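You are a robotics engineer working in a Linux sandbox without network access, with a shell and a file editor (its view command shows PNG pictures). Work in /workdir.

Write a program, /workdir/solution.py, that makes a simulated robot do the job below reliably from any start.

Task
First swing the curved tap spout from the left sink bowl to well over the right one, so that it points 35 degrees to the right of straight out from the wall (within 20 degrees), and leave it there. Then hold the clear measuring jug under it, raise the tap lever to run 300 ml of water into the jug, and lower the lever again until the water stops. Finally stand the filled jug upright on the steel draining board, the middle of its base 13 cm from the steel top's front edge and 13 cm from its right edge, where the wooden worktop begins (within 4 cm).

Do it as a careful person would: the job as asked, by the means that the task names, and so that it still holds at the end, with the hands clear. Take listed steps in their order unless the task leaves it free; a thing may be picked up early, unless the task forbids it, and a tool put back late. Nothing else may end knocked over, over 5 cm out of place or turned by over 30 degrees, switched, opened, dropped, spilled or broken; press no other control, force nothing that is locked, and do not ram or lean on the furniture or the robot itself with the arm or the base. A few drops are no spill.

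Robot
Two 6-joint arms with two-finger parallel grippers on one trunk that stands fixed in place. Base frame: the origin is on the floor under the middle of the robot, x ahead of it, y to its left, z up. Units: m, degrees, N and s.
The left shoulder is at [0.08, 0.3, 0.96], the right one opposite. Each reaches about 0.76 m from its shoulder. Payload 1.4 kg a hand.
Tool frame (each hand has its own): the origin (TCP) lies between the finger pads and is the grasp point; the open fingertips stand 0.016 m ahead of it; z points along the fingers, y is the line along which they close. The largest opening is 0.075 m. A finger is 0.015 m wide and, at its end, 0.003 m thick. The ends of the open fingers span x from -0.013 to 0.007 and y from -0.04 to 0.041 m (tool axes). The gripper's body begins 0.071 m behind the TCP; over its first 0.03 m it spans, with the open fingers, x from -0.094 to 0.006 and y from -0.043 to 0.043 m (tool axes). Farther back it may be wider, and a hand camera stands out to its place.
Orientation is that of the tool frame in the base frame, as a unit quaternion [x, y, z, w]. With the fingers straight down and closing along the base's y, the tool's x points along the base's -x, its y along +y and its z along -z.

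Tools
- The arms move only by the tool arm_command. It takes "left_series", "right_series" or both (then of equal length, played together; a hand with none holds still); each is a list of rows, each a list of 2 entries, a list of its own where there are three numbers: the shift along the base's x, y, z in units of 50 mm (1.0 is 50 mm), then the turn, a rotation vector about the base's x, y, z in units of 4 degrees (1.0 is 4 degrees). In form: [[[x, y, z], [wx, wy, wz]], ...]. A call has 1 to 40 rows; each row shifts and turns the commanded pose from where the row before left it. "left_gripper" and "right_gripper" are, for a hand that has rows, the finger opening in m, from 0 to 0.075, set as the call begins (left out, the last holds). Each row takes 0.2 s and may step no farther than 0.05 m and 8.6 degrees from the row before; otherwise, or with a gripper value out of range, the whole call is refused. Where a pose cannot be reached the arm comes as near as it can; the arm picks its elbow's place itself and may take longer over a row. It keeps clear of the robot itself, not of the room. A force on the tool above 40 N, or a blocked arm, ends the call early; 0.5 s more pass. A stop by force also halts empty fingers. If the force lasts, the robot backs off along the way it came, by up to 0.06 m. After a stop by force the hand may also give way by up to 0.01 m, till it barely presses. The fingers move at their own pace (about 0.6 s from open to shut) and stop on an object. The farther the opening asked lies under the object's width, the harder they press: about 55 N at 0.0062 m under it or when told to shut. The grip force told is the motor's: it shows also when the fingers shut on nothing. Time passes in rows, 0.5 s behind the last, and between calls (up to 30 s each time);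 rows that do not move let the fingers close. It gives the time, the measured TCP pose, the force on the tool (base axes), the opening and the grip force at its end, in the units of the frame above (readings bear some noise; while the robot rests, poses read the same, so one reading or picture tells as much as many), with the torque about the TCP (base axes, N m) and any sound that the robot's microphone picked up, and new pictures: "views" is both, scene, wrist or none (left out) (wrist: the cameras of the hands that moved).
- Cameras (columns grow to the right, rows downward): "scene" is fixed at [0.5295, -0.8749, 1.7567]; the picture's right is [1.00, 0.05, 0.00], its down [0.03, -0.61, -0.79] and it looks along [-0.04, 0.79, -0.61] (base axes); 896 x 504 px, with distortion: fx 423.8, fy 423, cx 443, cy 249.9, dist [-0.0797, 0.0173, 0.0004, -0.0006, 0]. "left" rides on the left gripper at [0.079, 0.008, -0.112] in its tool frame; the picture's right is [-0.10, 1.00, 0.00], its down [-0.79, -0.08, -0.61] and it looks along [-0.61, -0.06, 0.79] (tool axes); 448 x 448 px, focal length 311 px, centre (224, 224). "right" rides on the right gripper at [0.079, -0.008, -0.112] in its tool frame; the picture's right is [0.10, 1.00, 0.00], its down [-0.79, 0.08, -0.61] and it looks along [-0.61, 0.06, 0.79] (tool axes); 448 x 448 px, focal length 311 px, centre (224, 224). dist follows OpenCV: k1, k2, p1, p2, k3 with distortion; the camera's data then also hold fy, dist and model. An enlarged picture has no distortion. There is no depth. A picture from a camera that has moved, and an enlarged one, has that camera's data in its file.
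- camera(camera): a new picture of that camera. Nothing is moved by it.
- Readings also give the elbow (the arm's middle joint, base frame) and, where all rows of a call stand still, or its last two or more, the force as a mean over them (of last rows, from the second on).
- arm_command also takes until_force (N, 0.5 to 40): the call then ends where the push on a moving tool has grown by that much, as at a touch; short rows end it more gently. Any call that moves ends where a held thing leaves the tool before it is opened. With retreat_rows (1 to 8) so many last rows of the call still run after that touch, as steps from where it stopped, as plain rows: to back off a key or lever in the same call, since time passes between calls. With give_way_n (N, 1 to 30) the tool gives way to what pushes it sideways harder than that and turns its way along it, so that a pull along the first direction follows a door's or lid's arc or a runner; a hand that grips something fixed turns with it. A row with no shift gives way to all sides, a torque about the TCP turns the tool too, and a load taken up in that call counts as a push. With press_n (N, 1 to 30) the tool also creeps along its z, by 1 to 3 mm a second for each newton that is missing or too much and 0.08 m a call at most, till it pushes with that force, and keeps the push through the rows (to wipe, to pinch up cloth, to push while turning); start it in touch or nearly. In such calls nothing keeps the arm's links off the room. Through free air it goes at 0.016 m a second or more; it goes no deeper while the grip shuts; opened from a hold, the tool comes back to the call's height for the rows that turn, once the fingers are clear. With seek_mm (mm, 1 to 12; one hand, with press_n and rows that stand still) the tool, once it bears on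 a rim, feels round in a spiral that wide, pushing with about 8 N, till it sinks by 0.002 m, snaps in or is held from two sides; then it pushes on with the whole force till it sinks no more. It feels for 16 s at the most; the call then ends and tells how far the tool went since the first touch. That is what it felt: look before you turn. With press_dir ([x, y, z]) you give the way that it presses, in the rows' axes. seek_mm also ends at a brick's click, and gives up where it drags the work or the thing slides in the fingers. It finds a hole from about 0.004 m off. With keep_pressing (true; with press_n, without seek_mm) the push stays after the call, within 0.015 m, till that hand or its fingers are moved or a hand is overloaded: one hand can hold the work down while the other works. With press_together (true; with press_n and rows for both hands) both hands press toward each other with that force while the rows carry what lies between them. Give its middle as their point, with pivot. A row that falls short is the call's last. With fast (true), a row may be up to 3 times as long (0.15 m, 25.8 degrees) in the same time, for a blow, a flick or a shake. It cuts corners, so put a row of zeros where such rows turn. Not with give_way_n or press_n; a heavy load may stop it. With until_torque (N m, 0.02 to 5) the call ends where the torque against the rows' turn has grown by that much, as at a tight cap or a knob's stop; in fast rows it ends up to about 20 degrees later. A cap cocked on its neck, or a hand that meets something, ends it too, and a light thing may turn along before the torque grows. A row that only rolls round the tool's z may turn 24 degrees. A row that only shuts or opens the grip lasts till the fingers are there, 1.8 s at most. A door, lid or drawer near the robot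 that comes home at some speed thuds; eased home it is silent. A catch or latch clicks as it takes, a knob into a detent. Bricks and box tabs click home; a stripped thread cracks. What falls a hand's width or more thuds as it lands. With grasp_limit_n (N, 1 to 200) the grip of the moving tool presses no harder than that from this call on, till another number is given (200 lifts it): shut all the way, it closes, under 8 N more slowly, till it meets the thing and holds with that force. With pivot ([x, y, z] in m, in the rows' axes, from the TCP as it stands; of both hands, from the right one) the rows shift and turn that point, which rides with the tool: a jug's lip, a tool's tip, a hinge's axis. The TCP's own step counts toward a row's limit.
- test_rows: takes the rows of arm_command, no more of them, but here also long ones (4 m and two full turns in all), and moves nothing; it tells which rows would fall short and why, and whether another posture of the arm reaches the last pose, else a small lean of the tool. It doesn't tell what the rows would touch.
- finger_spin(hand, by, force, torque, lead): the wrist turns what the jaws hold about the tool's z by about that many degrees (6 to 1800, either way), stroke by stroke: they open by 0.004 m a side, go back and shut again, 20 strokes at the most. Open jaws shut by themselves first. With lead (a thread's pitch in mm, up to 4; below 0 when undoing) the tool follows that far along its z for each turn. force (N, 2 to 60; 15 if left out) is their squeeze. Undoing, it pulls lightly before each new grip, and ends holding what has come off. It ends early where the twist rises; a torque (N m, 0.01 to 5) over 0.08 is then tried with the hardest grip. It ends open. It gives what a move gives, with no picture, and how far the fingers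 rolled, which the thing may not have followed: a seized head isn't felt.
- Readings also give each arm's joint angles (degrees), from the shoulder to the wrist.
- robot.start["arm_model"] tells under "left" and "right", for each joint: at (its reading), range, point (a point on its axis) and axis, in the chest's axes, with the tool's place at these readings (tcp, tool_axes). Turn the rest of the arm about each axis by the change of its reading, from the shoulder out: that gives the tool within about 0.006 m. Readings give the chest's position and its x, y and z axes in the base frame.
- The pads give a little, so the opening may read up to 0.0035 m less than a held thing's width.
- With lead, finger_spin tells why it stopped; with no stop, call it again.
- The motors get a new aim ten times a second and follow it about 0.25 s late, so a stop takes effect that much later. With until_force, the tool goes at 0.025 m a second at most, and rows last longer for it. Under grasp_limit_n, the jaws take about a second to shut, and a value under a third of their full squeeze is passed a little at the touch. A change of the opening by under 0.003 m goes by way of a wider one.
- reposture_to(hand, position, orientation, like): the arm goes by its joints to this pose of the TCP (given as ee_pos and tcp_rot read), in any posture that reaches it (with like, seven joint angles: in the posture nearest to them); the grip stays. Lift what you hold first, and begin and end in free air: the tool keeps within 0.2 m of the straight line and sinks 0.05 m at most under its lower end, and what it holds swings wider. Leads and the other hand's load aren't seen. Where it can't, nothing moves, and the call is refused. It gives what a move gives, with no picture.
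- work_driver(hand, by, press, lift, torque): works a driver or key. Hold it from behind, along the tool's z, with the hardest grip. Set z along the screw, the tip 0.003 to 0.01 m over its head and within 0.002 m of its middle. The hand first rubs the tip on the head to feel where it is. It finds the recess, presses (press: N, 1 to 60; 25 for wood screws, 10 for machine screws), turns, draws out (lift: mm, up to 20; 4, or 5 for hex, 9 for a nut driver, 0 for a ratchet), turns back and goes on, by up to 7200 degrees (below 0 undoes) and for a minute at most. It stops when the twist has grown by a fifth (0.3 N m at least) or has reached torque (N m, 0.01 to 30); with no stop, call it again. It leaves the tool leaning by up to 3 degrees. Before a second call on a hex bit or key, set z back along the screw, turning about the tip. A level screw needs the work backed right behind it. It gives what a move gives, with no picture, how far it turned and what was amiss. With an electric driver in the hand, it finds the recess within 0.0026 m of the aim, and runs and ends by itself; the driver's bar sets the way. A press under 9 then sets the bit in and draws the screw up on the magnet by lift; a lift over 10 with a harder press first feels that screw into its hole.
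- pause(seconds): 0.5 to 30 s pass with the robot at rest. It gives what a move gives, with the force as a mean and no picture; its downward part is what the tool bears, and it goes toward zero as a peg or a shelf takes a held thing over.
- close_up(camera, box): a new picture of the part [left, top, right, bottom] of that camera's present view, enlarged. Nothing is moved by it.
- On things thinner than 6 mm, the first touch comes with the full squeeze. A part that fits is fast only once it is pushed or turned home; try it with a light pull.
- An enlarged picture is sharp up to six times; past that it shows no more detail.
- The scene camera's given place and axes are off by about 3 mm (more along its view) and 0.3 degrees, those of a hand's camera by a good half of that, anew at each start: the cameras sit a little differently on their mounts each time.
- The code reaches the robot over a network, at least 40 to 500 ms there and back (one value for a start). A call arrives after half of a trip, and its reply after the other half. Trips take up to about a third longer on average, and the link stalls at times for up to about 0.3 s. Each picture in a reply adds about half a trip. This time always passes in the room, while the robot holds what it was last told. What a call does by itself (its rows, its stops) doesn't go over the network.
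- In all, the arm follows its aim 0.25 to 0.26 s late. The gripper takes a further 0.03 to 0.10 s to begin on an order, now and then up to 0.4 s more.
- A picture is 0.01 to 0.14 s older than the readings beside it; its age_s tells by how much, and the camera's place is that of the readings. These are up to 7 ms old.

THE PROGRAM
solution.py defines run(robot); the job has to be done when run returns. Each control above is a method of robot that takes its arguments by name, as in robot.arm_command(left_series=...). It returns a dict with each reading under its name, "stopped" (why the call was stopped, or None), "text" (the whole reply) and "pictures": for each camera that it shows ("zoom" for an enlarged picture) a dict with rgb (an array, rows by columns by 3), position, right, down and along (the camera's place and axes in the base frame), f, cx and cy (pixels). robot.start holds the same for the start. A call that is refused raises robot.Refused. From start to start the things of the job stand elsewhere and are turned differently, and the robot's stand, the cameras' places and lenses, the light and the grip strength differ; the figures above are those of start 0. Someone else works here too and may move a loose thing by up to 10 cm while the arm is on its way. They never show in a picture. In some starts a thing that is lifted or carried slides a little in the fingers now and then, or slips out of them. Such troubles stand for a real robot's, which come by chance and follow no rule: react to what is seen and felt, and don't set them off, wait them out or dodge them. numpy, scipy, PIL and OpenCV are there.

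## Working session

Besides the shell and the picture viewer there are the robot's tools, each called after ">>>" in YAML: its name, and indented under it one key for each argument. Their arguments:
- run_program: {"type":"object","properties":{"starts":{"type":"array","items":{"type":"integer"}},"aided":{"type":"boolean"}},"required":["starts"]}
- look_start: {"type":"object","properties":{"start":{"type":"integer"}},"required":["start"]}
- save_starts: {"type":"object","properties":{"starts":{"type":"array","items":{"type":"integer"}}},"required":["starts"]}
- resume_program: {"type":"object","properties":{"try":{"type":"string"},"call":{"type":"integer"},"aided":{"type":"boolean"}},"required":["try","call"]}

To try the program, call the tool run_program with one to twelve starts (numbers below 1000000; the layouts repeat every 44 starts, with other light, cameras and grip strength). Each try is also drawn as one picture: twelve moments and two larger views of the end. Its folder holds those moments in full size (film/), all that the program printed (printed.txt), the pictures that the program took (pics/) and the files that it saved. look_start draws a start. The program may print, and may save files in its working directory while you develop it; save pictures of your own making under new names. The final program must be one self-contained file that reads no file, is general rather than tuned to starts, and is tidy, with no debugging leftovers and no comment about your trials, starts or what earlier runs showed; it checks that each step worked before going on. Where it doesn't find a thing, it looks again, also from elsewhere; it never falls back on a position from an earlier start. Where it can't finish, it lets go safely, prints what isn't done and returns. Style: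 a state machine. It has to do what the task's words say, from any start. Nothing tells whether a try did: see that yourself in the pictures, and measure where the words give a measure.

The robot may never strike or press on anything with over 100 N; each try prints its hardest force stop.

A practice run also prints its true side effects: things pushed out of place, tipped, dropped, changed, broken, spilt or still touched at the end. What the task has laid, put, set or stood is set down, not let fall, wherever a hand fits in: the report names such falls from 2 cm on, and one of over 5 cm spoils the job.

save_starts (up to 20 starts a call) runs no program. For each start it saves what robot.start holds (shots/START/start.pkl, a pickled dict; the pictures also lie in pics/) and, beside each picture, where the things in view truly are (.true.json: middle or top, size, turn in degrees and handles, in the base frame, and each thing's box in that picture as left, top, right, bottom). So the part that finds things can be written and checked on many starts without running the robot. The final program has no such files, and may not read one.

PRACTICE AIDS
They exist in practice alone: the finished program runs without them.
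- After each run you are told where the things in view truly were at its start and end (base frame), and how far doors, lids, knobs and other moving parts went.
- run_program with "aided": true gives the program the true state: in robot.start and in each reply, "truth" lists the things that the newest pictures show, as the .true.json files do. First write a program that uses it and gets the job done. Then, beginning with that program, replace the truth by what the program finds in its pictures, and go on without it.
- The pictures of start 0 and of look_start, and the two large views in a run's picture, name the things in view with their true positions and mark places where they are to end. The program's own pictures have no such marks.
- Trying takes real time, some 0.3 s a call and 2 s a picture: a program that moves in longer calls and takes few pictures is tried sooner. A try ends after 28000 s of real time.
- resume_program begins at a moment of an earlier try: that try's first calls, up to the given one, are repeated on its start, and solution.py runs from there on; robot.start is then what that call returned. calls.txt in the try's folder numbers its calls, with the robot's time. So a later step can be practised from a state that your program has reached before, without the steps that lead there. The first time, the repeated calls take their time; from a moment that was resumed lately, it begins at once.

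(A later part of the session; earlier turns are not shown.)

```bash
cd /workdir; cat src/40_job.py | head -520
```

```text
# ---------------------------------------------------------------- the job

GOAL = np.array([STEEL_FRONT + 0.13, STEEL_RIGHT + 0.13, BOARD_Z])
BOARD = (-0.48, -0.06), (-0.74, -0.34)
SPOUT_ANGLE = 35.0
VOLUME = 300.0
JUG_WEIGHT = 1.8
HANDLE_GRIP = hand_pose([0.0645, 0.0, 0.081], 180, 22)
OVER_HANDLE = hand_pose([0.12, 0.0, 0.165], 180, 48)
LEVER_GRIP = LEVER_PIVOT + 0.056 * UP
CARRY_HEIGHT = 0.034
STREAM_ROOM = 0.048
LEVER_PLAY, LEVER_FLOW = 4.8, 0.68  # degrees that the soft wrist loses; ml a row for each degree beyond them
LEVER_SHUT = [-6, -6, -3]  # presses it lightly to its stop
SINK_SEEN, KITCHEN_SEEN, SPOUT_SEEN, JUG_SEEN, SEAT_SEEN = 0.12, 0.16, 0.12, 0.11, 0.1
MOST_VISITS = 10


class Job:
    """A state machine: each state does one step, checks it and returns the state that follows."""

    def __init__(self, robot):
        self.link = Link(robot)
        self.visits = Counter()
        self.spout = self.jug = None  # as last seen
        self.seat = None  # how the jug sits in the fingers, while they are shut on its handle
        self.on_lever = None  # the pose of the hand, while it is shut on the lever
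        self.volume = 0.0  # ml, as last seen in the jug
        self.dosed = self.dosed_then = 0.0  # ml that the lever's strokes should have given: by now, and by that time
        self.misses = 0
        self.stopped_arm = None
        self.tap_shut = True
        self.at_tap = self.jug_stood = self.giving_up = False

    def run(self):
        state = self.locate_sink
        while state:
            try:
                self.visits[state] += 1
                if self.visits[state] > MOST_VISITS:
                    raise Trouble(f"{state.__name__.replace('_', ' ')} was tried too often")
                state = state()
            except Stopped as stop:
                self.stopped_arm, state = stop.arm, self.recover
            except Trouble as trouble:
                print(f"Can't go on: {trouble}.")
                state = None if self.giving_up else self.give_up
        self.report()

    def report(self):
        steps = {"swinging the spout over the right bowl": self.spout_swung,
                 f"running {VOLUME:.0f} ml into the jug": self.level_known and abs(self.volume - VOLUME) < 25,
                 "shutting the tap": self.tap_shut,
                 "standing the jug at its place on the board": self.jug_stood}
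        undone = [step for step, done in steps.items() if not done]
        print(f"Not done: {'; '.join(undone)}." if undone else "Done.", f"Water seen in the jug: {self.volume:.0f} ml.")

    def note(self, *words):
        pass

    @property
    def spout_swung(self):
        return self.spout is not None and abs(self.spout - SPOUT_ANGLE) < 9

    @property
    def filled(self):
        return self.volume > VOLUME - 18

    @property
    def level_known(self):
        return self.dosed == self.dosed_then

    @property
    def gain(self):
        """How much water has run for each ml dosed."""
        return (self.volume + 30) / (self.dosed_then + 30)

    @property
    def likely_volume(self):
        return self.volume + self.gain * (self.dosed - self.dosed_then)

    @property
    def weight(self):
        return JUG_WEIGHT + 0.00981 * self.likely_volume

    @property
    def least_lean(self):
        """How far the held jug has to lean away from the hand, so that the soft wrist can lift it without stalling."""
        return np.clip(16 * (self.weight - 4.1), -10, 20) - min(self.seat[4], 0)

    @property
    def holding(self):
        return self.seat is not None and 0.012 < self.jug_arm.gap < 0.026

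    @property
    def has_lever(self):
        return 0.005 < self.tap_arm.gap < 0.014

    @property
    def well_held(self):
        """Whether the jug has slid so little in the fingers that the hand's camera still sees its base."""
        return self.holding and self.seat[2] + 0.002 * self.seat[4] > -0.022

    @property
    def in_bowl(self):
        return self.stream_offset() < 0.18

    @property
    def held(self):
        """The jug's pose in the tool frame."""
        return HANDLE_GRIP.inverse() @ nudge(self.seat, HANDLE_MIDDLE)

    # ---- looking

    def look(self, arm, first=False):
        """A picture of the hand's camera. The kitchen in it tells the arm where its hand truly is."""
        view, hand, clear = arm.view(), arm.pose, not (arm is self.jug_arm and self.holding)
        kitchen, quality = find_kitchen(view, hand.p, *((0.015, 3.5, 3) if first else (0.005, 0.8, 0)))
        if quality < KITCHEN_SEEN + 0.05 and clear and not first:
            wide, wide_quality = find_kitchen(view, hand.p, 0.015, 3.5, 3)
            if wide_quality > quality + 0.03:
                kitchen, quality = wide, wide_quality
        view.placed = quality > KITCHEN_SEEN
        if view.placed:
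            arm.learn(kitchen.inverse() @ hand, clear)
            view.camera = arm.pose @ hand.inverse() @ view.camera
        self.note("look", arm.side, round(quality, 2), (1000 * (arm.pose.p - hand.p)).round(), turn_between(hand, arm.pose).round(1), *([arm.offsets[3:].round(1)] if first else []))
        return view

    def scene_view(self, points):
        picture = self.link.call("close_up", camera="scene", box=self.scene.box(points))["pictures"]["zoom"]
        return View(picture, self.to_sink)

    def see_jug(self, reach):
        """Looks for the standing jug where it was last seen and within reach of there. Tells how far it has moved."""
        whole, (x, y, _) = self.look(self.jug_arm), self.jug.p
        beaker = find_beaker(whole, (x - reach, x + reach), (y - reach, y + reach), self.likely_volume)
        view = self.jug_arm.view(whole.box(beaker.place(JUG_BOUNDS)))
        jug, quality = find_jug(view, beaker, self.jug, self.likely_volume)
        self.note("see jug", round(quality, 2), jug.p.round(3), round(azimuth_of(jug.R[:, 0])))
        if quality < JUG_SEEN:
            return np.inf
        moved = np.linalg.norm(jug.place(HANDLE_MIDDLE) - self.jug.place(HANDLE_MIDDLE))
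        self.jug = upright([*jug.place(0.07 * UP)[:2], BOARD_Z], azimuth_of(jug.R[:, 0]))
        return moved

    def see_seat(self, view):
        """Measures anew how the jug sits in the fingers."""
        seat, quality = fit_seat(view, self.jug_arm.pose @ HANDLE_GRIP.inverse(), self.seat, self.likely_volume)
        self.note("seat", round(quality, 2), (seat * [1000, 1000, 1000, 1, 1, 1]).round(1))
        if quality > SEAT_SEEN:
            self.seat = seat
        return quality > SEAT_SEEN

    def see_held_jug(self):
        return self.see_seat(self.look(self.jug_arm))

    def see_water(self):
        """Measures the water in the held jug, once it has come to rest. Tells whether it was seen."""
        arm, (least, most) = self.jug_arm, self.volume + np.array([0.6, 1.4]) * (self.dosed - self.dosed_then)
        for least, margin, clear_enough in (least, 30, 0.32), (self.volume, 100, 0.4):
            self.link.call("pause", seconds=1.5)
            whole = arm.view()
            if not (self.see_seat(whole) and self.well_held):
                continue
            view = arm.view(whole.box((arm.pose @ self.held).place(np.r_[ring(0.06, -0.004), ring(0.06, 0.07)])))
            self.see_seat(view)
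            volume, clearness = find_volume(view, arm.pose @ self.held, max(least - margin, 30), most + margin)
            self.note("water", volume, round(clearness, 2), "expected", round(self.likely_volume))
            if clearness > clear_enough:
                self.volume, self.dosed_then = volume, self.dosed
                return True
        return False

    # ---- planning

    def rest_pose(self, arm, azimuth=0.0, dip=35.0):
        return hand_pose(arm.mount + 0.33 * heading(azimuth) + 0.2 * UP, azimuth, dip)

    def out_of_sight_pose(self, rank):
        """A resting pose of the jug's arm that leaves the scene camera a clear view of the board."""
        arm, board = self.jug_arm, np.array([np.mean(BOARD[0]), np.mean(BOARD[1]), 1.0])
        sight = board + np.outer(np.linspace(0, 1, 30), self.scene.camera.p - board)

        def clearance(pose):
            return min(np.linalg.norm(sight - pose.place([0, 0, z]), axis=1).min() for z in (0, -0.2))

        poses = [self.rest_pose(arm, azimuth) for azimuth in (40, 0, -35, -70)]
        return sorted(poses, key=clearance, reverse=True)[rank]

    def outlet(self, angle, z):
        return z * UP - SPOUT_REACH * heading(angle)

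    def handle_ease(self, jug):
        arm, grip = self.jug_arm, jug @ HANDLE_GRIP
        off_worktop = grip.place(-TCP_FROM_WRIST)[1] - (STEEL_RIGHT - 0.09)
        return min(arm.ease(grip), arm.ease(jug @ OVER_HANDLE), 400 * off_worktop, 70 - abs(arm.joints(grip)[4]))

    def over_rim(self, pinch):
        return pinch.shifted(0.06 * UP - 0.05 * heading(azimuth_of(pinch.R[:, 2])))

    def plan_turn(self, jug):
        """A pinch on the rim, and where to stand the jug with it so that its handle faces the arm, or more nearly."""
        arm, places = self.jug_arm, []
        for x, y, off in product((-0.33, -0.27, -0.21), (-0.45, -0.53), range(-110, 111, 10)):
            spot = np.array([x, y, BOARD_Z])
            place = upright(spot, arm.bearing(spot) + 180 + off)
            ease = self.handle_ease(place)
            places.append((min(ease, 20) if ease > 12 else -abs(off) / 4, place))
        places.sort(key=lambda entry: -entry[0])
        best, best_score = None, -np.inf
        for dip, side, at in product((50, 40, 32), (1, -1), [*range(50, 141, 15), *range(-50, -141, -15)]):
            pinch = hand_pose(0.057 * heading(at) + 0.132 * UP, at + 90 * side, dip)

            def room(where):
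                return min(arm.ease(where @ pinch), arm.ease(self.over_rim(where @ pinch)))

            if room(jug) < 4:
                continue
            for merit, place in places:
                turn = azimuth_of((place @ pinch).R[:, 2]) - azimuth_of((jug @ pinch).R[:, 2])
                score = merit + 0.3 * dip - 0.03 * abs(turn) - 15 * np.linalg.norm(place.p - jug.p)
                if score > best_score and room(place) >= 4:
                    best, best_score = (pinch, place, turn), score
        if best is None:
            raise Trouble("the jug stands out of reach")
        return best

    def lifted(self, spot, azimuth):
        """The jug as it is carried over that spot, with its handle toward the azimuth."""
        jug = upright([*spot[:2], BOARD_Z + CARRY_HEIGHT], azimuth)
        return jug.turned(-max(self.least_lean, 0) * jug.R[:, 1], jug.place(-JUG_RADIUS * AHEAD))

    def over_bowl(self):
        spot = self.outlet(self.spout, 0.0)
        bearing = self.jug_arm.bearing(spot)
        return self.lifted(spot - 0.135 * heading(bearing), bearing + 180).shifted(0.003 * self.weight * UP)

    def under_spout(self):
        """The jug under the spout's mouth. Where the arm is short, it is held lower, leaning back and off centre."""
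        arm, spot = self.jug_arm, self.outlet(self.spout, 0.915) - 0.006 * LEFT
        bearing = arm.bearing(spot)
        for short in np.arange(0, 0.041, 0.002):
            jug = upright(spot - short * heading(bearing) - min(short, 0.025) * UP, bearing + 180)
            lean = max(min(500 * (0.016 - short), 0), self.least_lean)
            jug = jug.turned(lean * heading(bearing + 90), jug.p + JUG_HEIGHT * UP)
            if arm.ease(jug @ self.held.inverse()) > 1:
                break
        return jug

    def stream_offset(self):
        """How far from the middle of the jug's mouth the water would fall."""
        mouth = (self.jug_arm.pose @ self.held).place(JUG_HEIGHT * UP)
        return np.hypot(*(mouth - self.outlet(self.spout, 0.0))[:2])

    def at_lever(self, back=0.0, up=0.0):
        """The fingers round the lever. Where the arm is short, they point up a little and take it nearer their tips."""
        arm, bearing = self.tap_arm, self.tap_arm.bearing(LEVER_GRIP)
        for part in np.linspace(0, 1, 11):
            grip = hand_pose(LEVER_GRIP, bearing, 2 - 12 * min(1.4 * part, 1))
            grip = grip.shifted((0.005 - 0.013 * part) * grip.R[:, 2])
            if arm.ease(grip) > 1:
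                break
        return grip.shifted(-back * heading(bearing) + up * UP)

    # ---- states: getting ready

    def locate_sink(self):
        picture = self.link.call("camera", camera="scene")["pictures"]["scene"]
        sink, quality = find_sink(View(picture, NO_CHANGE))
        self.note("sink", round(quality, 2), sink.p.round(3))
        if quality < SINK_SEEN:
            return self.locate_sink
        self.to_sink = sink.inverse()
        self.scene = View(picture, self.to_sink)
        middle = np.array([-0.2, -0.2, BOARD_Z])
        self.tap_arm, self.jug_arm = (Arm(self.link, side, sink.place(middle) - middle) for side in ("left", "right"))
        return self.place_hands

    def place_hands(self):
        """Raises each hand to face the tap and finds out where it truly is."""
        for arm in self.tap_arm, self.jug_arm:
            if arm.pose.p[2] < 1.0:
                arm.glide(arm.pose.shifted((1.02 - arm.pose.p[2]) * UP))
            for more, dip in (0, 35), (-12, 27), (12, 42), (0, 20):
                arm.swing(self.rest_pose(arm, 0.6 * arm.bearing(0 * UP) + more, dip), grip=WIDE_OPEN)
                if self.look(arm, first=True).placed:
                    break
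            else:
                raise Trouble(f"the {arm.side} camera doesn't show the kitchen")
        if self.tap_arm.shortfall(self.at_lever()) > 0.025:
            raise Trouble("the lever is far out of the free hand's reach")
        return self.check_spout

    # ---- states: the spout

    def check_spout(self):
        arm, retries = self.tap_arm, self.visits[self.check_spout] - self.visits[self.swing_spout] - 1
        bearing = arm.bearing(0 * UP) + (0, 8, -8)[retries % 3]
        arm.swing(hand_pose(1.15 * UP - 0.31 * heading(bearing), bearing, -5))
        view = self.look(arm)
        angle, quality = find_spout(view)
        self.note("spout", round(angle, 1), round(quality, 2))
        if quality < SPOUT_SEEN or not view.placed:
            return self.check_spout
        self.spout = angle
        return self.seek_jug if self.spout_swung else self.swing_spout

    def swing_spout(self):
        """Puts the open fingers astride the spout's mouth and pushes it round."""
        arm, way = self.tap_arm, np.sign(SPOUT_ANGLE - self.spout)

        def astride(angle, pushing=0.0, back=0.0):
            outlet = self.outlet(angle, 1.176)
            bearing = arm.bearing(outlet)
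            pose = hand_pose(outlet, bearing + np.clip(angle - bearing, -10, 20), -10)
            return pose.shifted(pose.R @ [0, -0.026 * way * pushing, 0.01 - back])

        first, last = self.spout, SPOUT_ANGLE + 2.5 * way
        arm.glide(astride(first, back=0.09))
        self.look(arm)
        arm.glide(astride(first))
        arm.glide(astride(first, 1))
        arm.move(lambda t: astride(first + t * (last - first), 1), 0.015)
        arm.glide(astride(SPOUT_ANGLE))
        arm.glide(astride(SPOUT_ANGLE, back=0.1))
        return self.check_spout

    # ---- states: getting hold of the jug

    def seek_jug(self):
        """Looks over the whole board with the scene camera; if that fails twice, part by part with the hand's."""
        if self.misses < 2:
            self.jug_arm.swing(self.out_of_sight_pose(self.misses), grip=WIDE_OPEN)
            view = self.scene_view(np.r_[grid(*BOARD, BOARD_Z), grid(*BOARD, BOARD_Z + JUG_HEIGHT)])
            self.jug = find_beaker(view, *BOARD, self.likely_volume)
            self.note("scene jug", self.jug.p.round(3))
        elif self.misses < 6:
            quarters = grid(*(np.interp([0.25, 0.75], [0, 1], ends) for ends in BOARD), BOARD_Z)
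            self.jug = upright(quarters[self.misses - 2], 0)
        else:
            raise Trouble("the jug isn't to be seen on the board")
        return self.inspect_jug

    def inspect_jug(self):
        """Looks at the jug from close by, where it was last seen, and decides what to do with it."""
        arm, spot = self.jug_arm, self.jug.p
        bearing, distance = arm.bearing(spot), np.hypot(*(spot - arm.mount)[:2])
        above = (arm.mount + max(distance - 0.16, 0.22) * heading(bearing)) * [1, 1, 0] + 1.13 * UP
        arm.swing(hand_pose(above, bearing, 55), grip=WIDE_OPEN)
        if self.see_jug(0.12) == np.inf:
            self.misses += 1
            return self.seek_jug
        self.misses = 0
        if np.linalg.norm(self.jug.p - spot) > 0.04:
            return self.inspect_jug
        self.jug_stood = self.filled and np.linalg.norm(self.jug.p - GOAL) < 0.025
        if self.jug_stood or self.giving_up:
            return self.clear_hands
        return self.take_jug if self.handle_ease(self.jug) > 6 else self.turn_jug

    def turn_jug(self):
        """Pinches the rim and turns the jug so that its handle can be reached."""
        arm = self.jug_arm
        pinch, place, turn = self.plan_turn(self.jug)
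        self.note("turn", round(turn), place.p, round(azimuth_of(place.R[:, 0])), "dip", round(np.degrees(np.arcsin(-pinch.R[2, 2]))))
        turn_from = azimuth_of(self.jug.R[:, 0])
        arm.swing(self.over_rim(self.jug @ pinch), grip=0.055)
        if self.see_jug(0.05) > 0.025:
            return self.inspect_jug
        jug, azimuth = self.jug, azimuth_of(self.jug.R[:, 0])
        turn += wrap(turn_from - azimuth)

        def lifted(t):
            return upright(jug.p + t * (place.p - jug.p) + 0.018 * UP, azimuth + t * turn) @ pinch

        arm.glide((jug @ pinch).shifted(0.04 * UP))
        arm.glide(jug @ pinch, 0.015)
        arm.settle(jug @ pinch)
        arm.set_grip(0.0)
        if 0.002 < arm.gap < 0.01:
            arm.load = self.weight, pinch.inverse().place(0.07 * UP)
            arm.glide(lifted(0), 0.01)
            arm.move(lifted, 0.025)
            arm.load = None
            arm.glide(place @ pinch, 0.008)
            self.jug = place
        arm.set_grip(0.045)
        arm.glide(arm.pose.shifted(0.08 * UP), 0.015)
        return self.inspect_jug

    def take_jug(self):
        """Takes the handle deep between the fingers, so that their tips brace the jug's wall, and lifts it."""
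        arm = self.jug_arm
        arm.swing(self.jug @ OVER_HANDLE, grip=WIDE_OPEN)
        if self.see_jug(0.05) > 0.015:
            return self.inspect_jug
        arm.glide(self.jug @ HANDLE_GRIP, 0.018)
        arm.settle(self.jug @ HANDLE_GRIP)
        arm.set_grip(0.0)
        off = HANDLE_GRIP @ arm.pose.inverse() @ self.jug
        rise, tip = off.place(HANDLE_MIDDLE)[2] - HANDLE_MIDDLE[2], turn_between(NO_CHANGE, off)[1]
        self.seat = np.array([-0.0045, 0.0, rise, 0.0, tip, 0.0])
        if not (self.holding and self.see_held_jug()):
            return self.let_go
        jug = arm.pose @ self.held
        self.carry(self.lifted(jug.p, azimuth_of(jug.R[:, 0])), 0.01, 0.01)
        if not self.level_known:
            self.see_water()
        return self.stand_jug if self.filled else self.hold_under_spout

    def carry(self, jug, step=0.02, within=None, via=None):
        """Takes the held jug to that pose and checks that it is still in the fingers."""
        arm, grip = self.jug_arm, self.held.inverse()
        arm.load = self.weight, self.held.place(0.05 * UP)
        if via:
            arm.sweep(via @ grip, jug @ grip, step)
        else:
            arm.glide(jug @ grip, step)
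        if within:
            arm.settle(jug @ grip, within)
        if not self.holding:
            raise Stopped(arm)

    def let_go(self):
        """Opens the hand and draws it back from the handle."""
        arm = self.jug_arm
        jug = arm.pose @ self.held
        self.jug = upright([*jug.p[:2], BOARD_Z], azimuth_of(jug.R[:, 0]))
        arm.load = self.seat = None
        arm.set_grip(WIDE_OPEN)
        arm.glide(self.jug @ OVER_HANDLE, 0.018)
        return self.inspect_jug

    # ---- states: filling

    def hold_under_spout(self):
        """Takes the jug over the bowl and on under the spout. If it has slid, it is stood down to be taken anew."""
        for tries in range(5):
            self.see_held_jug()
            if not self.well_held:
                return self.stand_jug
            miss = np.linalg.norm((self.jug_arm.pose @ self.held).p - self.under_spout().p)
            self.note("under", (1000 * miss).round(), self.stream_offset())
            if (miss < 0.005 + 0.002 * tries or self.dosed) and self.stream_offset() < STREAM_ROOM - 0.005:
                return self.grip_lever
            if self.in_bowl:
                self.carry(self.under_spout(), 0.012, 0.004)
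            else:
                self.carry(self.over_bowl())
        raise Trouble("the jug can't be held under the spout")

    def grip_lever(self):
        """Shuts the fingers on the lever, but not with their very tips: it could slip out with the water running."""
        arm = self.tap_arm
        if not self.at_tap:
            arm.swing(self.at_lever(0.24, 0.08), grip=0.05)
            self.at_tap = True
            for back, up in (0.16, 0.04), (0.07, 0.01):
                arm.glide(self.at_lever(back, up))
                self.look(arm)
        arm.glide(self.at_lever(), 0.012)
        self.look(arm)
        arm.settle(self.at_lever())
        self.note("pin", (1000 * arm.pose.inverse().place(LEVER_GRIP)).round(1))
        if arm.pose.inverse().place(LEVER_GRIP)[2] > FINGERTIPS - 0.004:
            raise Trouble("the fingertips don't get round the lever")
        arm.set_grip(0.0)
        if not self.has_lever:
            return self.leave_lever
        self.on_lever = arm.aim
        return self.fill if self.tap_shut else self.leave_lever

    def lever_rows(self, *angles):
        """The hand's roll about the lever's pivot now and after each row, and the water (ml) that a row gives there."""
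        rolls = [-turn_between(self.on_lever, self.tap_arm.aim) @ AHEAD]
        for angle in angles:
            rolls += [*np.linspace(rolls[-1], angle, int(abs(angle - rolls[-1]) / 7.2) + 2)[1:]]
        return rolls, LEVER_FLOW * np.maximum(np.array(rolls) - LEVER_PLAY, 0)

    def turn_lever(self, *angles):
        """Rolls the hand, and the lever with it, through the angles in one call, and counts the water given."""
        arm, (rolls, flows), began = self.tap_arm, self.lever_rows(*angles), self.link.readings["t"]
        self.dosed, self.tap_shut = self.dosed + flows[1:].sum(), False
        arm.follow([arm.order_for(self.on_lever.turned(-roll * AHEAD, LEVER_PIVOT)) for roll in rolls[1:]])
        self.tap_shut = rolls[-1] < 0 and self.has_lever
        self.dosed += flows[0] * ((self.link.readings["t"] - began) / ROW_TIME - len(rolls[1:]))

    def fill(self):
        """Reads the level and runs the water in a burst that falls a little short of what is missing."""
        if not self.level_known:
            self.see_water()
        missing = VOLUME - self.volume
        ready = self.level_known and self.well_held and self.stream_offset() < STREAM_ROOM
        if missing < 7 or self.giving_up or not ready:
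            return self.leave_lever
        if self.dosed > 2.5 * VOLUME:
            raise Trouble("the water in the jug doesn't rise as it should")
        if self.dosed == 0:
            self.turn_lever(22, 22)
            self.turn_lever(*LEVER_SHUT)
        else:
            dose = min(130, missing - 2) / self.gain
            bursts = [[16 if dose > 30 else 12] * rows + LEVER_SHUT for rows in range(2, 25)]
            self.turn_lever(*min(bursts, key=lambda burst: abs(self.lever_rows(*burst)[1].sum() - dose)))
        self.note("dosed", round(self.dosed), round(self.gain, 2))
        self.jug_arm.load = self.weight, self.held.place(0.05 * UP)
        return self.fill if self.tap_shut else self.leave_lever

    def leave_lever(self):
        """Lets go of the shut lever and checks that the water has stopped."""
        arm = self.tap_arm
        if self.on_lever and self.has_lever:
            self.turn_lever(*LEVER_SHUT)
        self.on_lever = None
        arm.set_grip(0.05)
        if not self.tap_shut:
            return self.grip_lever
```

```bash
cd /workdir; sed -n 520,600p src/40_job.py; cat src/30_vision.py
```

```text
            return self.grip_lever
        arm.glide(self.at_lever(0.07, 0.01), 0.012)
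        arm.glide(self.at_lever(0.24, 0.08))
        self.at_tap = False
        if not self.holding:
            return self.let_go
        before, was_known = self.volume, self.level_known
        if self.dosed and self.see_water() and was_known:
            self.tap_shut = self.volume < before + 12
        if not self.tap_shut:
            return self.grip_lever
        arm.swing(self.rest_pose(arm, 10))
        return self.stand_jug if self.filled or self.giving_up or not self.level_known else self.hold_under_spout

    # ---- states: standing the jug

    def stand_jug(self):
        """Carries the jug out from under the spout and over to its place, and lowers it until the board bears it."""
        arm = self.jug_arm
        azimuth = max((arm.bearing(GOAL) + 180 + off for off in (-22, -28, 22, 28)),
                      key=lambda azimuth: min(self.handle_ease(upright(GOAL, azimuth)), 15))
        self.see_held_jug()
        self.carry(self.lifted(GOAL, azimuth), via=self.over_bowl() if self.in_bowl else None)
        self.see_held_jug()
        self.carry(self.lifted(GOAL, azimuth).shifted(-0.014 * UP), 0.01, 0.008)
        arm.load = None
        arm.glide(upright(GOAL - 0.002 * UP, azimuth) @ self.held.inverse(), 0.005)
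        return self.let_go

    def clear_hands(self):
        self.jug_arm.swing(self.rest_pose(self.jug_arm, 10))
        return None

    # ---- states: when something has gone wrong

    def recover(self):
        """After a move that ended early: gets the hand clear and picks the job up again."""
        arm = self.stopped_arm
        if self.at_tap:
            return self.leave_lever
        if arm is self.tap_arm and self.seat is None:
            arm.glide(arm.pose.shifted(-0.08 * arm.pose.R[:, 2]), 0.012)
            return self.check_spout
        if self.holding:
            return self.stand_jug if self.filled or self.giving_up else self.hold_under_spout
        if self.seat is not None:
            return self.let_go
        arm.load = None
        arm.set_grip(0.045)
        arm.glide(arm.pose.shifted(max(1.11 - arm.pose.p[2], 0.02) * UP), 0.012)
        return self.seek_jug if self.spout_swung else self.place_hands

    def give_up(self):
        """Shuts the tap and stands the jug down, if the hands have them."""
        self.giving_up = True
        self.visits.clear()
        if self.at_tap:
            return self.leave_lever
        return self.stand_jug if self.holding else None


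def run(robot):
    Job(robot).run()
# ---------------------------------------------------------------- fitting outlines to pictures

SUB = 5  # points on each piece of an outline


class View:
    """A picture with its camera (axes: right, down, along); pixel centres lie at whole numbers."""

    def __init__(self, picture, correction):
        axes = np.c_[picture["right"], picture["down"], picture["along"]]
        self.camera = correction @ Pose(np.array(picture["position"], float), Rotation.from_matrix(axes).as_matrix())
        self.focal = np.array([picture["f"], picture.get("fy", picture["f"])])
        self.centre = np.array([picture["cx"], picture["cy"]]) - 0.5
        self.distortion = picture.get("dist")
        self.tone = cv2.GaussianBlur(np.sqrt(picture["rgb"].astype(np.float32) + 8), (0, 0), 0.6)
        self.size = np.array(self.tone.shape[1::-1])
        self.hidden = np.zeros(self.tone.shape[:2], np.uint8)

    def pixels(self, points):
        seen = (points - self.camera.p) @ self.camera.R
        flat = seen[..., :2] / np.maximum(seen[..., 2:], 1e-3)
        if self.distortion is not None:
            k1, k2, p1, p2, k3 = self.distortion
            r = np.minimum((flat * flat).sum(-1, keepdims=True), 2.0)
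            flat = flat * (1 + r * (k1 + r * (k2 + r * k3)) + 2 * (flat @ [p2, p1])[..., None]) + r * [p2, p1]
        return flat * self.focal + self.centre

    def shows(self, pixels):
        inside = np.all((pixels >= 1) & (pixels <= self.size - 2), -1)
        return inside & (sample(self.hidden, pixels, cv2.INTER_NEAREST) == 0)

    def near(self, pieces, margin):
        """Which pieces lie in the picture or within a margin (pixels) of it."""
        middle = self.pixels(pieces[:, SUB // 2])
        return np.all((middle > -margin) & (middle < self.size + margin), 1)

    def box(self, points):
        """A square part of the picture that holds the points, as far as they are in it."""
        pixels = np.clip(self.pixels(points), 0, self.size)
        side = int(np.clip(np.ptp(pixels, axis=0).max(), 75, self.size.min()))
        corner = np.clip((pixels.min(0) + pixels.max(0) - side) / 2, 0, self.size - side).astype(int)
        return [*corner.tolist(), *(corner + side).tolist()]

    def hide(self, corners):
        hull = cv2.convexHull(self.pixels(corners).astype(np.int32))
        cv2.fillConvexPoly(self.hidden, hull, 1)
        cv2.polylines(self.hidden, [hull], True, 1, int(self.focal[0] / 45))


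def sample(image, pixels, method=cv2.INTER_LINEAR):
    return cv2.remap(image, np.ascontiguousarray(pixels, np.float32), None, method, borderMode=cv2.BORDER_REPLICATE)


def split(line, count):
    """Cuts a polyline into that many pieces of SUB points each."""
    line = np.asarray(line, float)
    along = np.r_[0, np.cumsum(np.linalg.norm(np.diff(line, axis=0), axis=1))]
    at = (np.arange(count * SUB) + 0.5) / (count * SUB) * along[-1]
    return np.stack([np.interp(at, along, line[:, k]) for k in range(3)], -1).reshape(count, SUB, 3)


def normals(pieces):
    along = np.gradient(pieces, axis=-2)
    along /= np.linalg.norm(along, axis=-1, keepdims=True) + 1e-9
    return along[..., ::-1] * [-1, 1]


def edge_profiles(view, pieces, reach, sigma):
    """The strength of edges and thin lines across each piece, from -reach to reach pixels; zero where hidden."""
    steps = np.arange(-reach - 4, reach + 5)
    at = pieces[:, :, None] + steps[:, None] * normals(pieces)[:, :, None]
    tone = sample(view.tone, at.reshape(-1, len(steps), 2)).reshape(len(pieces), SUB, len(steps), 3).mean(1)
    tone -= tone.mean(1, keepdims=True)
    slope, curve = (gaussian_filter1d(tone, sigma, axis=1, order=order, truncate=5) for order in (1, 2))
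    edge = np.sqrt((slope**2 + 1.5 * (sigma * curve) ** 2).mean(-1))
    seen = view.shows(at[:, SUB // 2])
    if not seen.any():
        return np.zeros((len(pieces), 2 * reach + 1))
    edge /= edge + 2.5 * np.percentile(edge[seen], 30) + gaussian_filter1d(edge, 4 * sigma, axis=1) + 1e-6
    return np.where(seen, edge - np.median(edge[seen]), 0)[:, 4:-4]


def fit(view, outline_at, start, spread, reaches, expected=None, sigma=1.0, tries=800):
    """The parameters x at which the pieces outline_at(x) lie best on the picture's edges, and how well they do.

    They are expected within about spread of expected. Each round takes the pieces' shifts as linear in x
    and narrows a random search from its reach (pixels) down to a fraction of a pixel."""
    random = np.random.default_rng(0)
    x, spread, middle = np.array(start, float), np.array(spread, float), SUB // 2
    expected = x if expected is None else np.array(expected, float)
    for reach in reaches:
        pieces = outline_at(x)
        across = normals(pieces)[:, middle]
        moved = np.stack([outline_at(x + change) - pieces for change in np.diag(spread / 100)])
        shift = 100 * (moved[:, :, middle] * across).sum(-1)
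        edges = edge_profiles(view, pieces, reach, sigma)
        seen = edges.any(1) & (np.abs(shift).max(0) < 1000)
        if seen.sum() < 8:
            return x, 0.0
        edges, shift = edges[seen], shift[:, seen]
        stiffness, rows = shift @ shift.T * len(x) / len(edges), np.arange(len(edges)) * (2 * reach + 2)
        best = np.zeros((1, len(x)))
        for width in np.geomspace(0.7 * reach, 0.25, 12):
            table = edges
            if width > 1.5:
                table = gaussian_filter1d(maximum_filter1d(edges, 2 * int(width / 3) + 1), width / 6 + 0.3)
            table = np.c_[table, table[:, -1]]
            table[:, [0, -2, -1]] = np.median(table)
            jump = np.linalg.cholesky(np.linalg.inv(np.eye(len(x)) + stiffness / width**2))
            parents = best[random.integers(len(best), size=tries)]
            trial = np.r_[best, parents + random.standard_normal(parents.shape) @ jump.T]
            part, whole = np.modf(np.clip(trial @ shift + reach, 0, 2 * reach))
            index = whole.astype(int) + rows
            gain = (table.flat[index] * (1 - part) + table.flat[index + 1] * part).sum(1)
            order = np.argsort(0.125 * ((trial + (x - expected) / spread) ** 2).sum(1) - gain)
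            best = trial[order[:max(3, int(tries / 25 * min(1, width / 3)))]]
        x = x + best[0] * spread
    pieces = outline_at(x)
    shown = view.shows(pieces)[:, middle].sum()
    return x, edge_profiles(view, pieces, 12, sigma)[:, 12].sum() / max(shown, 0.25 * len(pieces))


def agreement(view, candidates, blur):
    """How well each candidate's pieces (given by their two ends) run along the edges that lie near them."""
    gx, gy = (cv2.Sobel(view.tone, cv2.CV_32F, dx, 1 - dx) for dx in (1, 0))
    field = np.dstack([(gx * gx - gy * gy).sum(-1), (2 * gx * gy).sum(-1), (gx * gx + gy * gy).sum(-1)])
    field = cv2.GaussianBlur(field, (0, 0), 1.0)
    energy = field[..., 2]
    scale = energy + 4 * np.percentile(energy, 30) + 0.5 * cv2.GaussianBlur(energy, (0, 0), 5) + 1e-6
    field = cv2.GaussianBlur(field[..., :2] * ((view.hidden == 0) / scale)[..., None], (0, 0), blur)
    scores = []
    for some in np.array_split(candidates, len(candidates) // 500 + 1):
        ends = view.pixels(some)
        along, middles = ends[..., 1, :] - ends[..., 0, :], ends.mean(-2)
        dx, dy = along[..., 0], along[..., 1]
        found = sample(field, middles) * (view.shows(middles) / (dx * dx + dy * dy + 1e-9))[..., None]
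        scores.append((found[..., 0] * (dy * dy - dx * dx) - found[..., 1] * 2 * dx * dy).mean(-1))
    return np.concatenate(scores)


def search(view, pieces, about, spread, seed=0, tries=3000):
    """A coarse shift and turn (6 numbers, within about spread) that lays the pieces along the picture's edges."""
    random = np.random.default_rng(seed)
    ends = random.permutation(pieces[view.near(pieces, 40)])[:160, [0, -1]].reshape(-1, 3) - about
    best = np.zeros((1, 6))
    for width, blur in (1.2, 9.0), (0.5, 6.0), (0.2, 4.0), (0.08, 2.5), (0.04, 1.5):
        trial = best[random.integers(len(best), size=tries)] + width * random.standard_normal((tries, 6))
        turns = Rotation.from_rotvec(np.radians(trial[:, 3:] * spread[3:])).as_matrix()
        moved = ends @ turns.transpose(0, 2, 1) + about + trial[:, None, :3] * spread[:3]
        score = agreement(view, moved.reshape(tries, -1, 2, 3), blur)
        best = trial[np.argsort(0.005 * score.max() * (trial**2).sum(1) - score)[:tries // 100]]
    return best[0] * spread


def fit_shape(view, shape, place, start, spread, reaches, expected=None):
    """The parameters x at which shape(eye), put at the pose place(x), lies best on the edges, and how well it does."""
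    def pieces_at(x):
        pose = place(x)
        return pose.place(shape(pose.inverse().place(view.camera.p)))

    keep = view.near(pieces_at(np.array(start, float)), 20)
    if keep.sum() < 8:
        return start, 0.0
    return fit(view, lambda x: view.pixels(pieces_at(x)[keep]), start, spread, reaches, expected)


def fit_rigid(view, shape, pose, about, spread, reaches=(8, 4), start=np.zeros(6)):
    """The pose near the given one that fits the shape best, and the quality. It turns about a point of the shape."""
    x, quality = fit_shape(view, shape, lambda x: pose @ nudge(x, about), start, spread, reaches, np.zeros(6))
    return pose @ nudge(x, about), quality


def nudge(x, about):
    """The motion that turns by x[3:6] about a point and shifts by x[:3]."""
    return Pose(x[:3], np.eye(3)).turned(x[3:6], about + x[:3])


# ---------------------------------------------------------------- shapes of the things

def tube(centre, u, w, eye, taper=0.0):
    """The two outlines, seen from the eye, of a tube along centre whose cross-sections have the half axes u and w."""
    u, w, sight = np.broadcast_to(u, centre.shape), np.broadcast_to(w, centre.shape), eye - centre
    axis = np.cross(u, w)
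    axis = axis / np.linalg.norm(axis, axis=1, keepdims=True)
    a, b = (sight * u).sum(1) / (u * u).sum(1), (sight * w).sum(1) / (w * w).sum(1)
    width = 1 + taper * (sight * axis).sum(1) / np.linalg.norm(u, axis=1)
    facing, half = np.arctan2(b, a), np.arccos(np.clip(width / np.hypot(a, b), -1, 1))
    return [centre + np.cos(at)[:, None] * u + np.sin(at)[:, None] * w for at in (facing + half, facing - half)]


def ring(radius, z, first=0.0, last=360.0):
    at = np.radians(np.linspace(first, last, 73))
    return np.c_[radius * np.cos(at), radius * np.sin(at), 0 * at + z]


def rounded_box(x0, x1, y0, y1, radius, z):
    x0, x1, y0, y1 = x0 + radius, x1 - radius, y0 + radius, y1 - radius
    corners = [(x1, y1), (x0, y1), (x0, y0), (x1, y0)]
    line = np.concatenate([ring(radius, z, 90 * k, 90 * k + 90) + [x, y, 0] for k, (x, y) in enumerate(corners)])
    return np.r_[line, line[:1]]


# The sink unit, in its own frame: the base's axes, with the origin on the floor under the tap.
AHEAD, LEFT = np.eye(3)[:2]
BOARD_Z = 0.897
STEEL_FRONT, STEEL_RIGHT = -0.485, -0.678
SPOUT_REACH = 0.149
LEVER_PIVOT = np.array([0.0, 0.0585, 0.96])
COUNTER = np.concatenate([
    split(rounded_box(-0.3585, 0.0326, -0.3325, -0.0155, 0.089, BOARD_Z), 40),
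    split(rounded_box(-0.3623, 0.0223, 0.0198, 0.345, 0.089, BOARD_Z), 40),
    split([[-0.474, -1.0, 0.9], [-0.474, 0.7, 0.9]], 40),
    split([[0.1584, -1.0, 0.9017], [0.1584, 0.7, 0.9017]], 40),
    split([[-0.47, -0.6804, 0.9], [0.14, -0.6804, 0.9]], 20)])
WALL = np.concatenate([
    *(split([[0.16, y, 0.92], [0.16, y, 1.5]], 14) for y in 0.1311 * np.arange(-8, 6) - 0.0202),
    split([[0.1572, -0.68, 1.1866], [0.1572, 0.7, 1.1866]], 50),
    split([[0.1568, -1.0, 1.531], [0.1568, 0.7, 1.531]], 30)])


def spout_shape(eye, angle):
    """The swan neck, swung that many degrees to the right."""
    out, bend = -heading(angle), np.radians(np.r_[0, np.linspace(0, 180, 19), 180])
    across = np.outer(np.sin(bend), UP) - np.outer(np.cos(bend), out)
    centre = SPOUT_REACH / 2 * (out + across) + 1.1754 * UP
    centre[[0, -1], 2] = 1.0, 1.1524
    facing = azimuth_of(eye - SPOUT_REACH * out)
    mouth = ring(0.0106, 1.1524, facing - 80, facing + 80) + SPOUT_REACH * out
    lines = tube(centre, 0.0106 * across, 0.0106 * np.cross(UP, out), eye)
    return np.concatenate([*(split(line, 28) for line in lines), split(mouth, 3)])


def mixer_shape(eye):
    """The tap's body, its side barrel and the shut lever."""
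    facing, rising = azimuth_of(eye), azimuth_of((eye - LEVER_PIVOT)[[0, 2]])
    body = tube(np.outer([0.91, 0.99], UP), 0.0204 * AHEAD, 0.0204 * LEFT, eye)
    barrel = tube(np.outer([0.025, 0.0763], LEFT) + 0.96 * UP, 0.0185 * UP, 0.0185 * AHEAD, eye)
    lever = tube(np.outer([0.025, 0.0756], UP) + LEVER_PIVOT, 0.0038 * AHEAD, 0.0038 * LEFT, eye)
    seams = [ring(0.0185, y, rising - 75, rising + 75)[:, [0, 2, 1]] + 0.96 * UP for y in (0.0515, 0.0763)]
    top = ring(0.0204, 0.99, facing - 80, facing + 80)
    return np.concatenate([split(line, 4) for line in (*body, *barrel, *lever, *seams, top)])


def kitchen_shape(eye):
    riser = tube(np.outer([1.0, 1.17], UP), 0.0106 * AHEAD, 0.0106 * LEFT, eye)
    return np.concatenate([COUNTER, WALL, mixer_shape(eye), *(split(line, 10) for line in riser)])


# The jug, in its own frame: the origin in the middle of its base, x toward the handle.
JUG_HEIGHT, JUG_RADIUS, JUG_TAPER = 0.1445, 0.0505, 0.0625
JUG_FLOOR, JUG_WALL = 0.0047, 0.0018
MARKS = np.array([0.0216, 0.0376, 0.0532, 0.068, 0.082, 0.0957, 0.1087, 0.121])  # one for each 125 ml
HANDLE_MIDDLE = np.array([0.096, 0.0, 0.097])
HANDLE_BEND = ring(0.0172, 0, 0, 90)[:, [0, 2, 1]] + [0.0798, 0, 0.1157]
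HANDLE_LINE = split([[0.0937, 0, 0.0423], *HANDLE_BEND, [0.06, 0, 0.132]], 14)
RIM = ring(1.0, 0.0) * (0.0595 + 0.0122 * np.exp(-((np.linspace(-180, 180, 73) / 17) ** 2)))[:, None] + JUG_HEIGHT * UP
LIP = split(RIM[30:43], 8)
JUG_BOUNDS = np.r_[ring(0.06, -0.01), ring(0.11, 0.04), ring(0.11, 0.15)]
SCALE = np.concatenate([split(ring(JUG_RADIUS + JUG_TAPER * z, z, -113, -95 if k % 2 else -102), 1)
                        for k, z in enumerate(MARKS)])


def wall_shape(eye):
    heights = np.linspace(0.008, 0.135, 8)[:, None]
    radii = JUG_RADIUS + JUG_TAPER * heights
    return np.concatenate([split(line, 14) for line in tube(heights * UP, radii * AHEAD, radii * LEFT, eye, JUG_TAPER)])


def handle_shape(eye):
    """An oval bar that leaves the wall under the rim, bends down and ends free in a round tip."""
    centre, half_axes = HANDLE_LINE.reshape(-1, 3), np.array([0.006, 0.011, 0.0114])
    across = np.cross(LEFT, np.gradient(centre, axis=0))
    across /= np.linalg.norm(across, axis=1, keepdims=True)
    sight = (eye - centre[0]) / half_axes
    sideways, arc = np.cross(sight, UP), np.linspace(0, np.pi, 19)
    axes = [axis / np.linalg.norm(axis) for axis in (sideways, np.cross(sight, sideways))]
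    tip = centre[0] + np.c_[np.cos(arc), np.sin(arc)] @ axes * half_axes
    lines = tube(centre, half_axes[0] * across, half_axes[1] * LEFT, eye)
    return np.concatenate([*(line.reshape(-1, SUB, 3) for line in lines), split(tip, 6)])


def beaker_shape(eye, volume, rim=ring(0.0595, JUG_HEIGHT)):
    """The standing jug without its handle: with the water's edge or, if empty, the ring on which it stands."""
    level, facing = level_of(volume), azimuth_of(eye)
    inside = ring(JUG_RADIUS - JUG_WALL + JUG_TAPER * level, level) if volume else ring(0.04, 0.0)
    base = ring(0.0507, 0.0026, facing - 90, facing + 90) if volume else ring(0.0507, 0.0026)
    return np.r_[split(rim, 48), split(base, 24), split(inside, 32), wall_shape(eye)]


def jug_shape(eye, volume):
    return np.r_[beaker_shape(eye, volume, RIM), handle_shape(eye), SCALE]


def held_shape(eye, wet):
    """The jug as the hand that holds it sees it. Water hides the far side of the base and fills the floor's corner."""
    floor = ring(0.049 if wet else 0.048, 0.0059, -75, 75)
    base = split(ring(0.0507, 0.0026, -75, 75), 16) if wet else split(ring(0.0507, 0.0026), 36)
    return np.r_[base, split(floor, 16), split(RIM[18:55], 24), wall_shape(eye), handle_shape(eye), SCALE]


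def water_edges(levels, ups):
    """The edges, as pairs of points, of water at those levels on the jug's axis; ups are given in the jug's frame."""
    out, levels = ring(1.0, 0.0)[::2], levels[:, None]
    slope = -ups @ out.T / ups[:, 2:]
    radius = (JUG_RADIUS - JUG_WALL + JUG_TAPER * levels) / (1 - JUG_TAPER * slope)
    edge = out * radius[..., None] + (levels + slope * radius)[..., None] * UP
    return np.stack([edge[:, :-1], edge[:, 1:]], 2)


def level_of(volume):
    return np.interp(volume, 125.0 * np.arange(len(MARKS) + 1), np.r_[JUG_FLOOR, MARKS])


# ---------------------------------------------------------------- finding the things

NO_CHANGE = Pose(np.zeros(3), np.eye(3))


def best_of(findings):
    return max(findings, key=lambda finding: finding[1])


def grid(xs, ys, zs):
    return np.stack(np.meshgrid(xs, ys, zs), -1).reshape(-1, 3)


def find_sink(view):
    """The pose of the sink unit as the scene camera sees it, and the quality of the fit."""
    places = grid(np.arange(0.55, 1.0, 0.01), np.arange(-0.6, 0.7, 0.01), 0.0)
    score = agreement(view, COUNTER[::2, [0, -1]] + places[:, None, None], 1.5)
    warmth = np.clip(5 * (view.tone[..., 0] - view.tone[..., 2]) / view.tone.mean(-1), 0, 1)
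    for wooden, ys in (1, np.linspace(-0.76, -0.7, 4)), (-1, np.linspace(-0.66, -0.52, 4)):
        patch = grid(np.linspace(-0.42, 0.1, 6), ys, 0.9)
        score += 0.3 * wooden * sample(warmth, view.pixels(patch + places[:, None])).mean(-1)
    spread = np.array([0.015, 0.015, 0.003, 0.25, 0.25, 0.25])
    sink = upright(places[np.argmax(score)], 0)
    return fit_rigid(view, lambda eye: np.r_[COUNTER, WALL], sink, view.camera.p - sink.p, spread, (10, 4, 3))


def find_kitchen(view, hand, shift, turn, searches):
    """Where a hand's camera sees the kitchen, and the quality. The hand may be off by about shift and turn."""
    spread, pieces = np.repeat([shift, turn], 3), kitchen_shape(view.camera.p)
    starts = [np.zeros(6), *(search(view, pieces, hand, spread, seed) for seed in range(searches))]
    return best_of(fit_rigid(view, kitchen_shape, NO_CHANGE, hand, spread, (12, 4), start) for start in starts)


def find_spout(view):
    """The spout's angle and the quality of the fit."""
    eye, angles = view.camera.p, np.arange(-70.0, 71.0)
    score = agreement(view, np.array([spout_shape(eye, angle)[:, [0, -1]] for angle in angles]), 2.5)
    x, quality = fit(view, lambda x: view.pixels(spout_shape(eye, x[3]) + x[:3]),
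                     [0, 0, 0, angles[np.argmax(score)]], [0.001, 0.001, 0.001, 2.0], (12, 6))
    return x[3], quality


def fit_seat(view, gripped, seat, volume):
    """How the jug has moved from the pose at which it was to be gripped, and the quality of the fit.

    The pads keep the handle in their plane, where it can slide and tip; it can also turn a little about itself."""
    def place(x):
        return gripped @ nudge(x, HANDLE_MIDDLE)

    def shape(eye):
        return held_shape(eye, volume > 0)

    def fit_near(start):
        spread = np.array([0.0015, 0.0005, 0.002, 0.4, 1.2, 1.5])
        return fit_shape(view, shape, place, start, spread, (14, 5), start * [1, 0, 1, 0, 1, 0.5])

    slides, outlines = [], []
    for tip in np.arange(-20, 5, 1.5):
        tipped = seat + [0.0003 * tip, 0, 0, 0, tip, 0]
        jug = place(tipped)
        outline = shape(jug.inverse().place(view.camera.p))[:, [0, -1]]
        if volume:
            outline = np.r_[outline, water_edges(level_of([volume]), jug.R[2:])[0]]
        for shift in grid((-0.002, 0, 0.002), 0, np.arange(-0.026, 0.007, 0.0015)):
            slides.append(tipped + np.r_[shift, 0, 0, 0])
            outlines.append(jug.place(outline) + gripped.R @ shift)
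    slides, score = np.array(slides), agreement(view, np.array(outlines), 0.007 * view.focal[0])
    fits = [fit_near(seat)]
    for _ in range(3):
        start = slides[np.argmax(score)]
        score[(np.abs(slides - start) < [1, 1, 0.004, 1, 4, 1]).all(1)] = -1
        slid, quality = fit_near(start)
        fits.append((slid, quality - 0.01))
    return best_of(fits)


def find_volume(view, jug, least, most):
    """The water (ml) in a held jug, sought between least and most, and how clearly its surface shows."""
    best, blur = np.array([(least + most) / 2, 0.0, 0.0]), 2.5  # the volume and the surface's two slopes
    coarse = np.arange(least, most, 4.0) - best[0], np.linspace(-0.05, 0.05, 7)
    fine = np.arange(-6, 7), np.linspace(-0.016, 0.016, 9)
    for volumes, slopes in coarse, fine:
        trials = best + grid(volumes, slopes, slopes)
        edges = jug.place(water_edges(level_of(trials[:, 0]), jug.R[2] + trials[:, [1, 2, 0]] * [1, 1, 0]))
        near, far = agreement(view, edges[:, np.r_[:8, 28:36]], blur), agreement(view, edges[:, 10:26], 1.3 * blur)
        from_above = view.camera.p[2] > edges[..., 2].mean((1, 2))
        clearness = np.where(from_above, 0.5 * (near + far), near)
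        pick = np.argmax(clearness - 15 * (trials[:, 1:] ** 2).sum(1))
        best, blur = trials[pick], 1.0
    return best[0], clearness[pick]


def fit_standing(view, shape, volume, jug, reaches):
    play = np.array([0.004, 0.004, 0.0015, 0.5, 0.5, 2.0])
    return fit_rigid(view, lambda eye: shape(eye, volume), jug, 0 * UP, play, reaches)


def find_beaker(view, xs, ys, volume):
    """Where in that area the jug most likely stands, whichever way it is turned."""
    places = grid(np.arange(*xs, 0.005), np.arange(*ys, 0.005), BOARD_Z)
    starts = [np.array([np.mean(xs), np.mean(ys), BOARD_Z])]
    eye = view.camera.p - starts[0]
    outlines = beaker_shape(eye, volume)[::2, [0, -1]] + places[:, None, None]
    score = agreement(view, outlines, 0.003 * view.focal[0] / np.linalg.norm(eye))
    for _ in range(3):
        starts.append(places[np.argmax(score)])
        score[np.linalg.norm(places - starts[-1], axis=1) < 0.015] = -1
    return best_of(fit_standing(view, beaker_shape, volume, upright(start, 0), (14,)) for start in starts)[0]


def find_jug(view, beaker, last_seen, volume):
    """The pose of the jug, which stands about where the beaker does or as it was last seen, and the quality."""
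    beaker, _ = fit_standing(view, beaker_shape, volume, beaker, (20, 8))
    jugs = [beaker @ upright(0 * UP, azimuth) for azimuth in range(360)]
    eyes = [jug.inverse().place(view.camera.p) for jug in jugs]
    turned = [jug.place(np.r_[handle_shape(eye), LIP, SCALE][:, [0, -1]]) for jug, eye in zip(jugs, eyes)]
    score = agreement(view, np.array(turned), 2.0)
    peaks = np.argsort(-score * (score == maximum_filter1d(score, 15, mode="wrap")))[:4]
    starts = [jugs[azimuth] for azimuth in {*peaks, round(azimuth_of(last_seen.R[:, 0])) % 360}]
    fits = [fit_standing(view, jug_shape, volume, jug, (8, 4)) for jug in starts]
    unmoved, quality = fit_standing(view, jug_shape, volume, last_seen, (16, 5))
    return best_of([*fits, (unmoved, quality + 0.01)])
```

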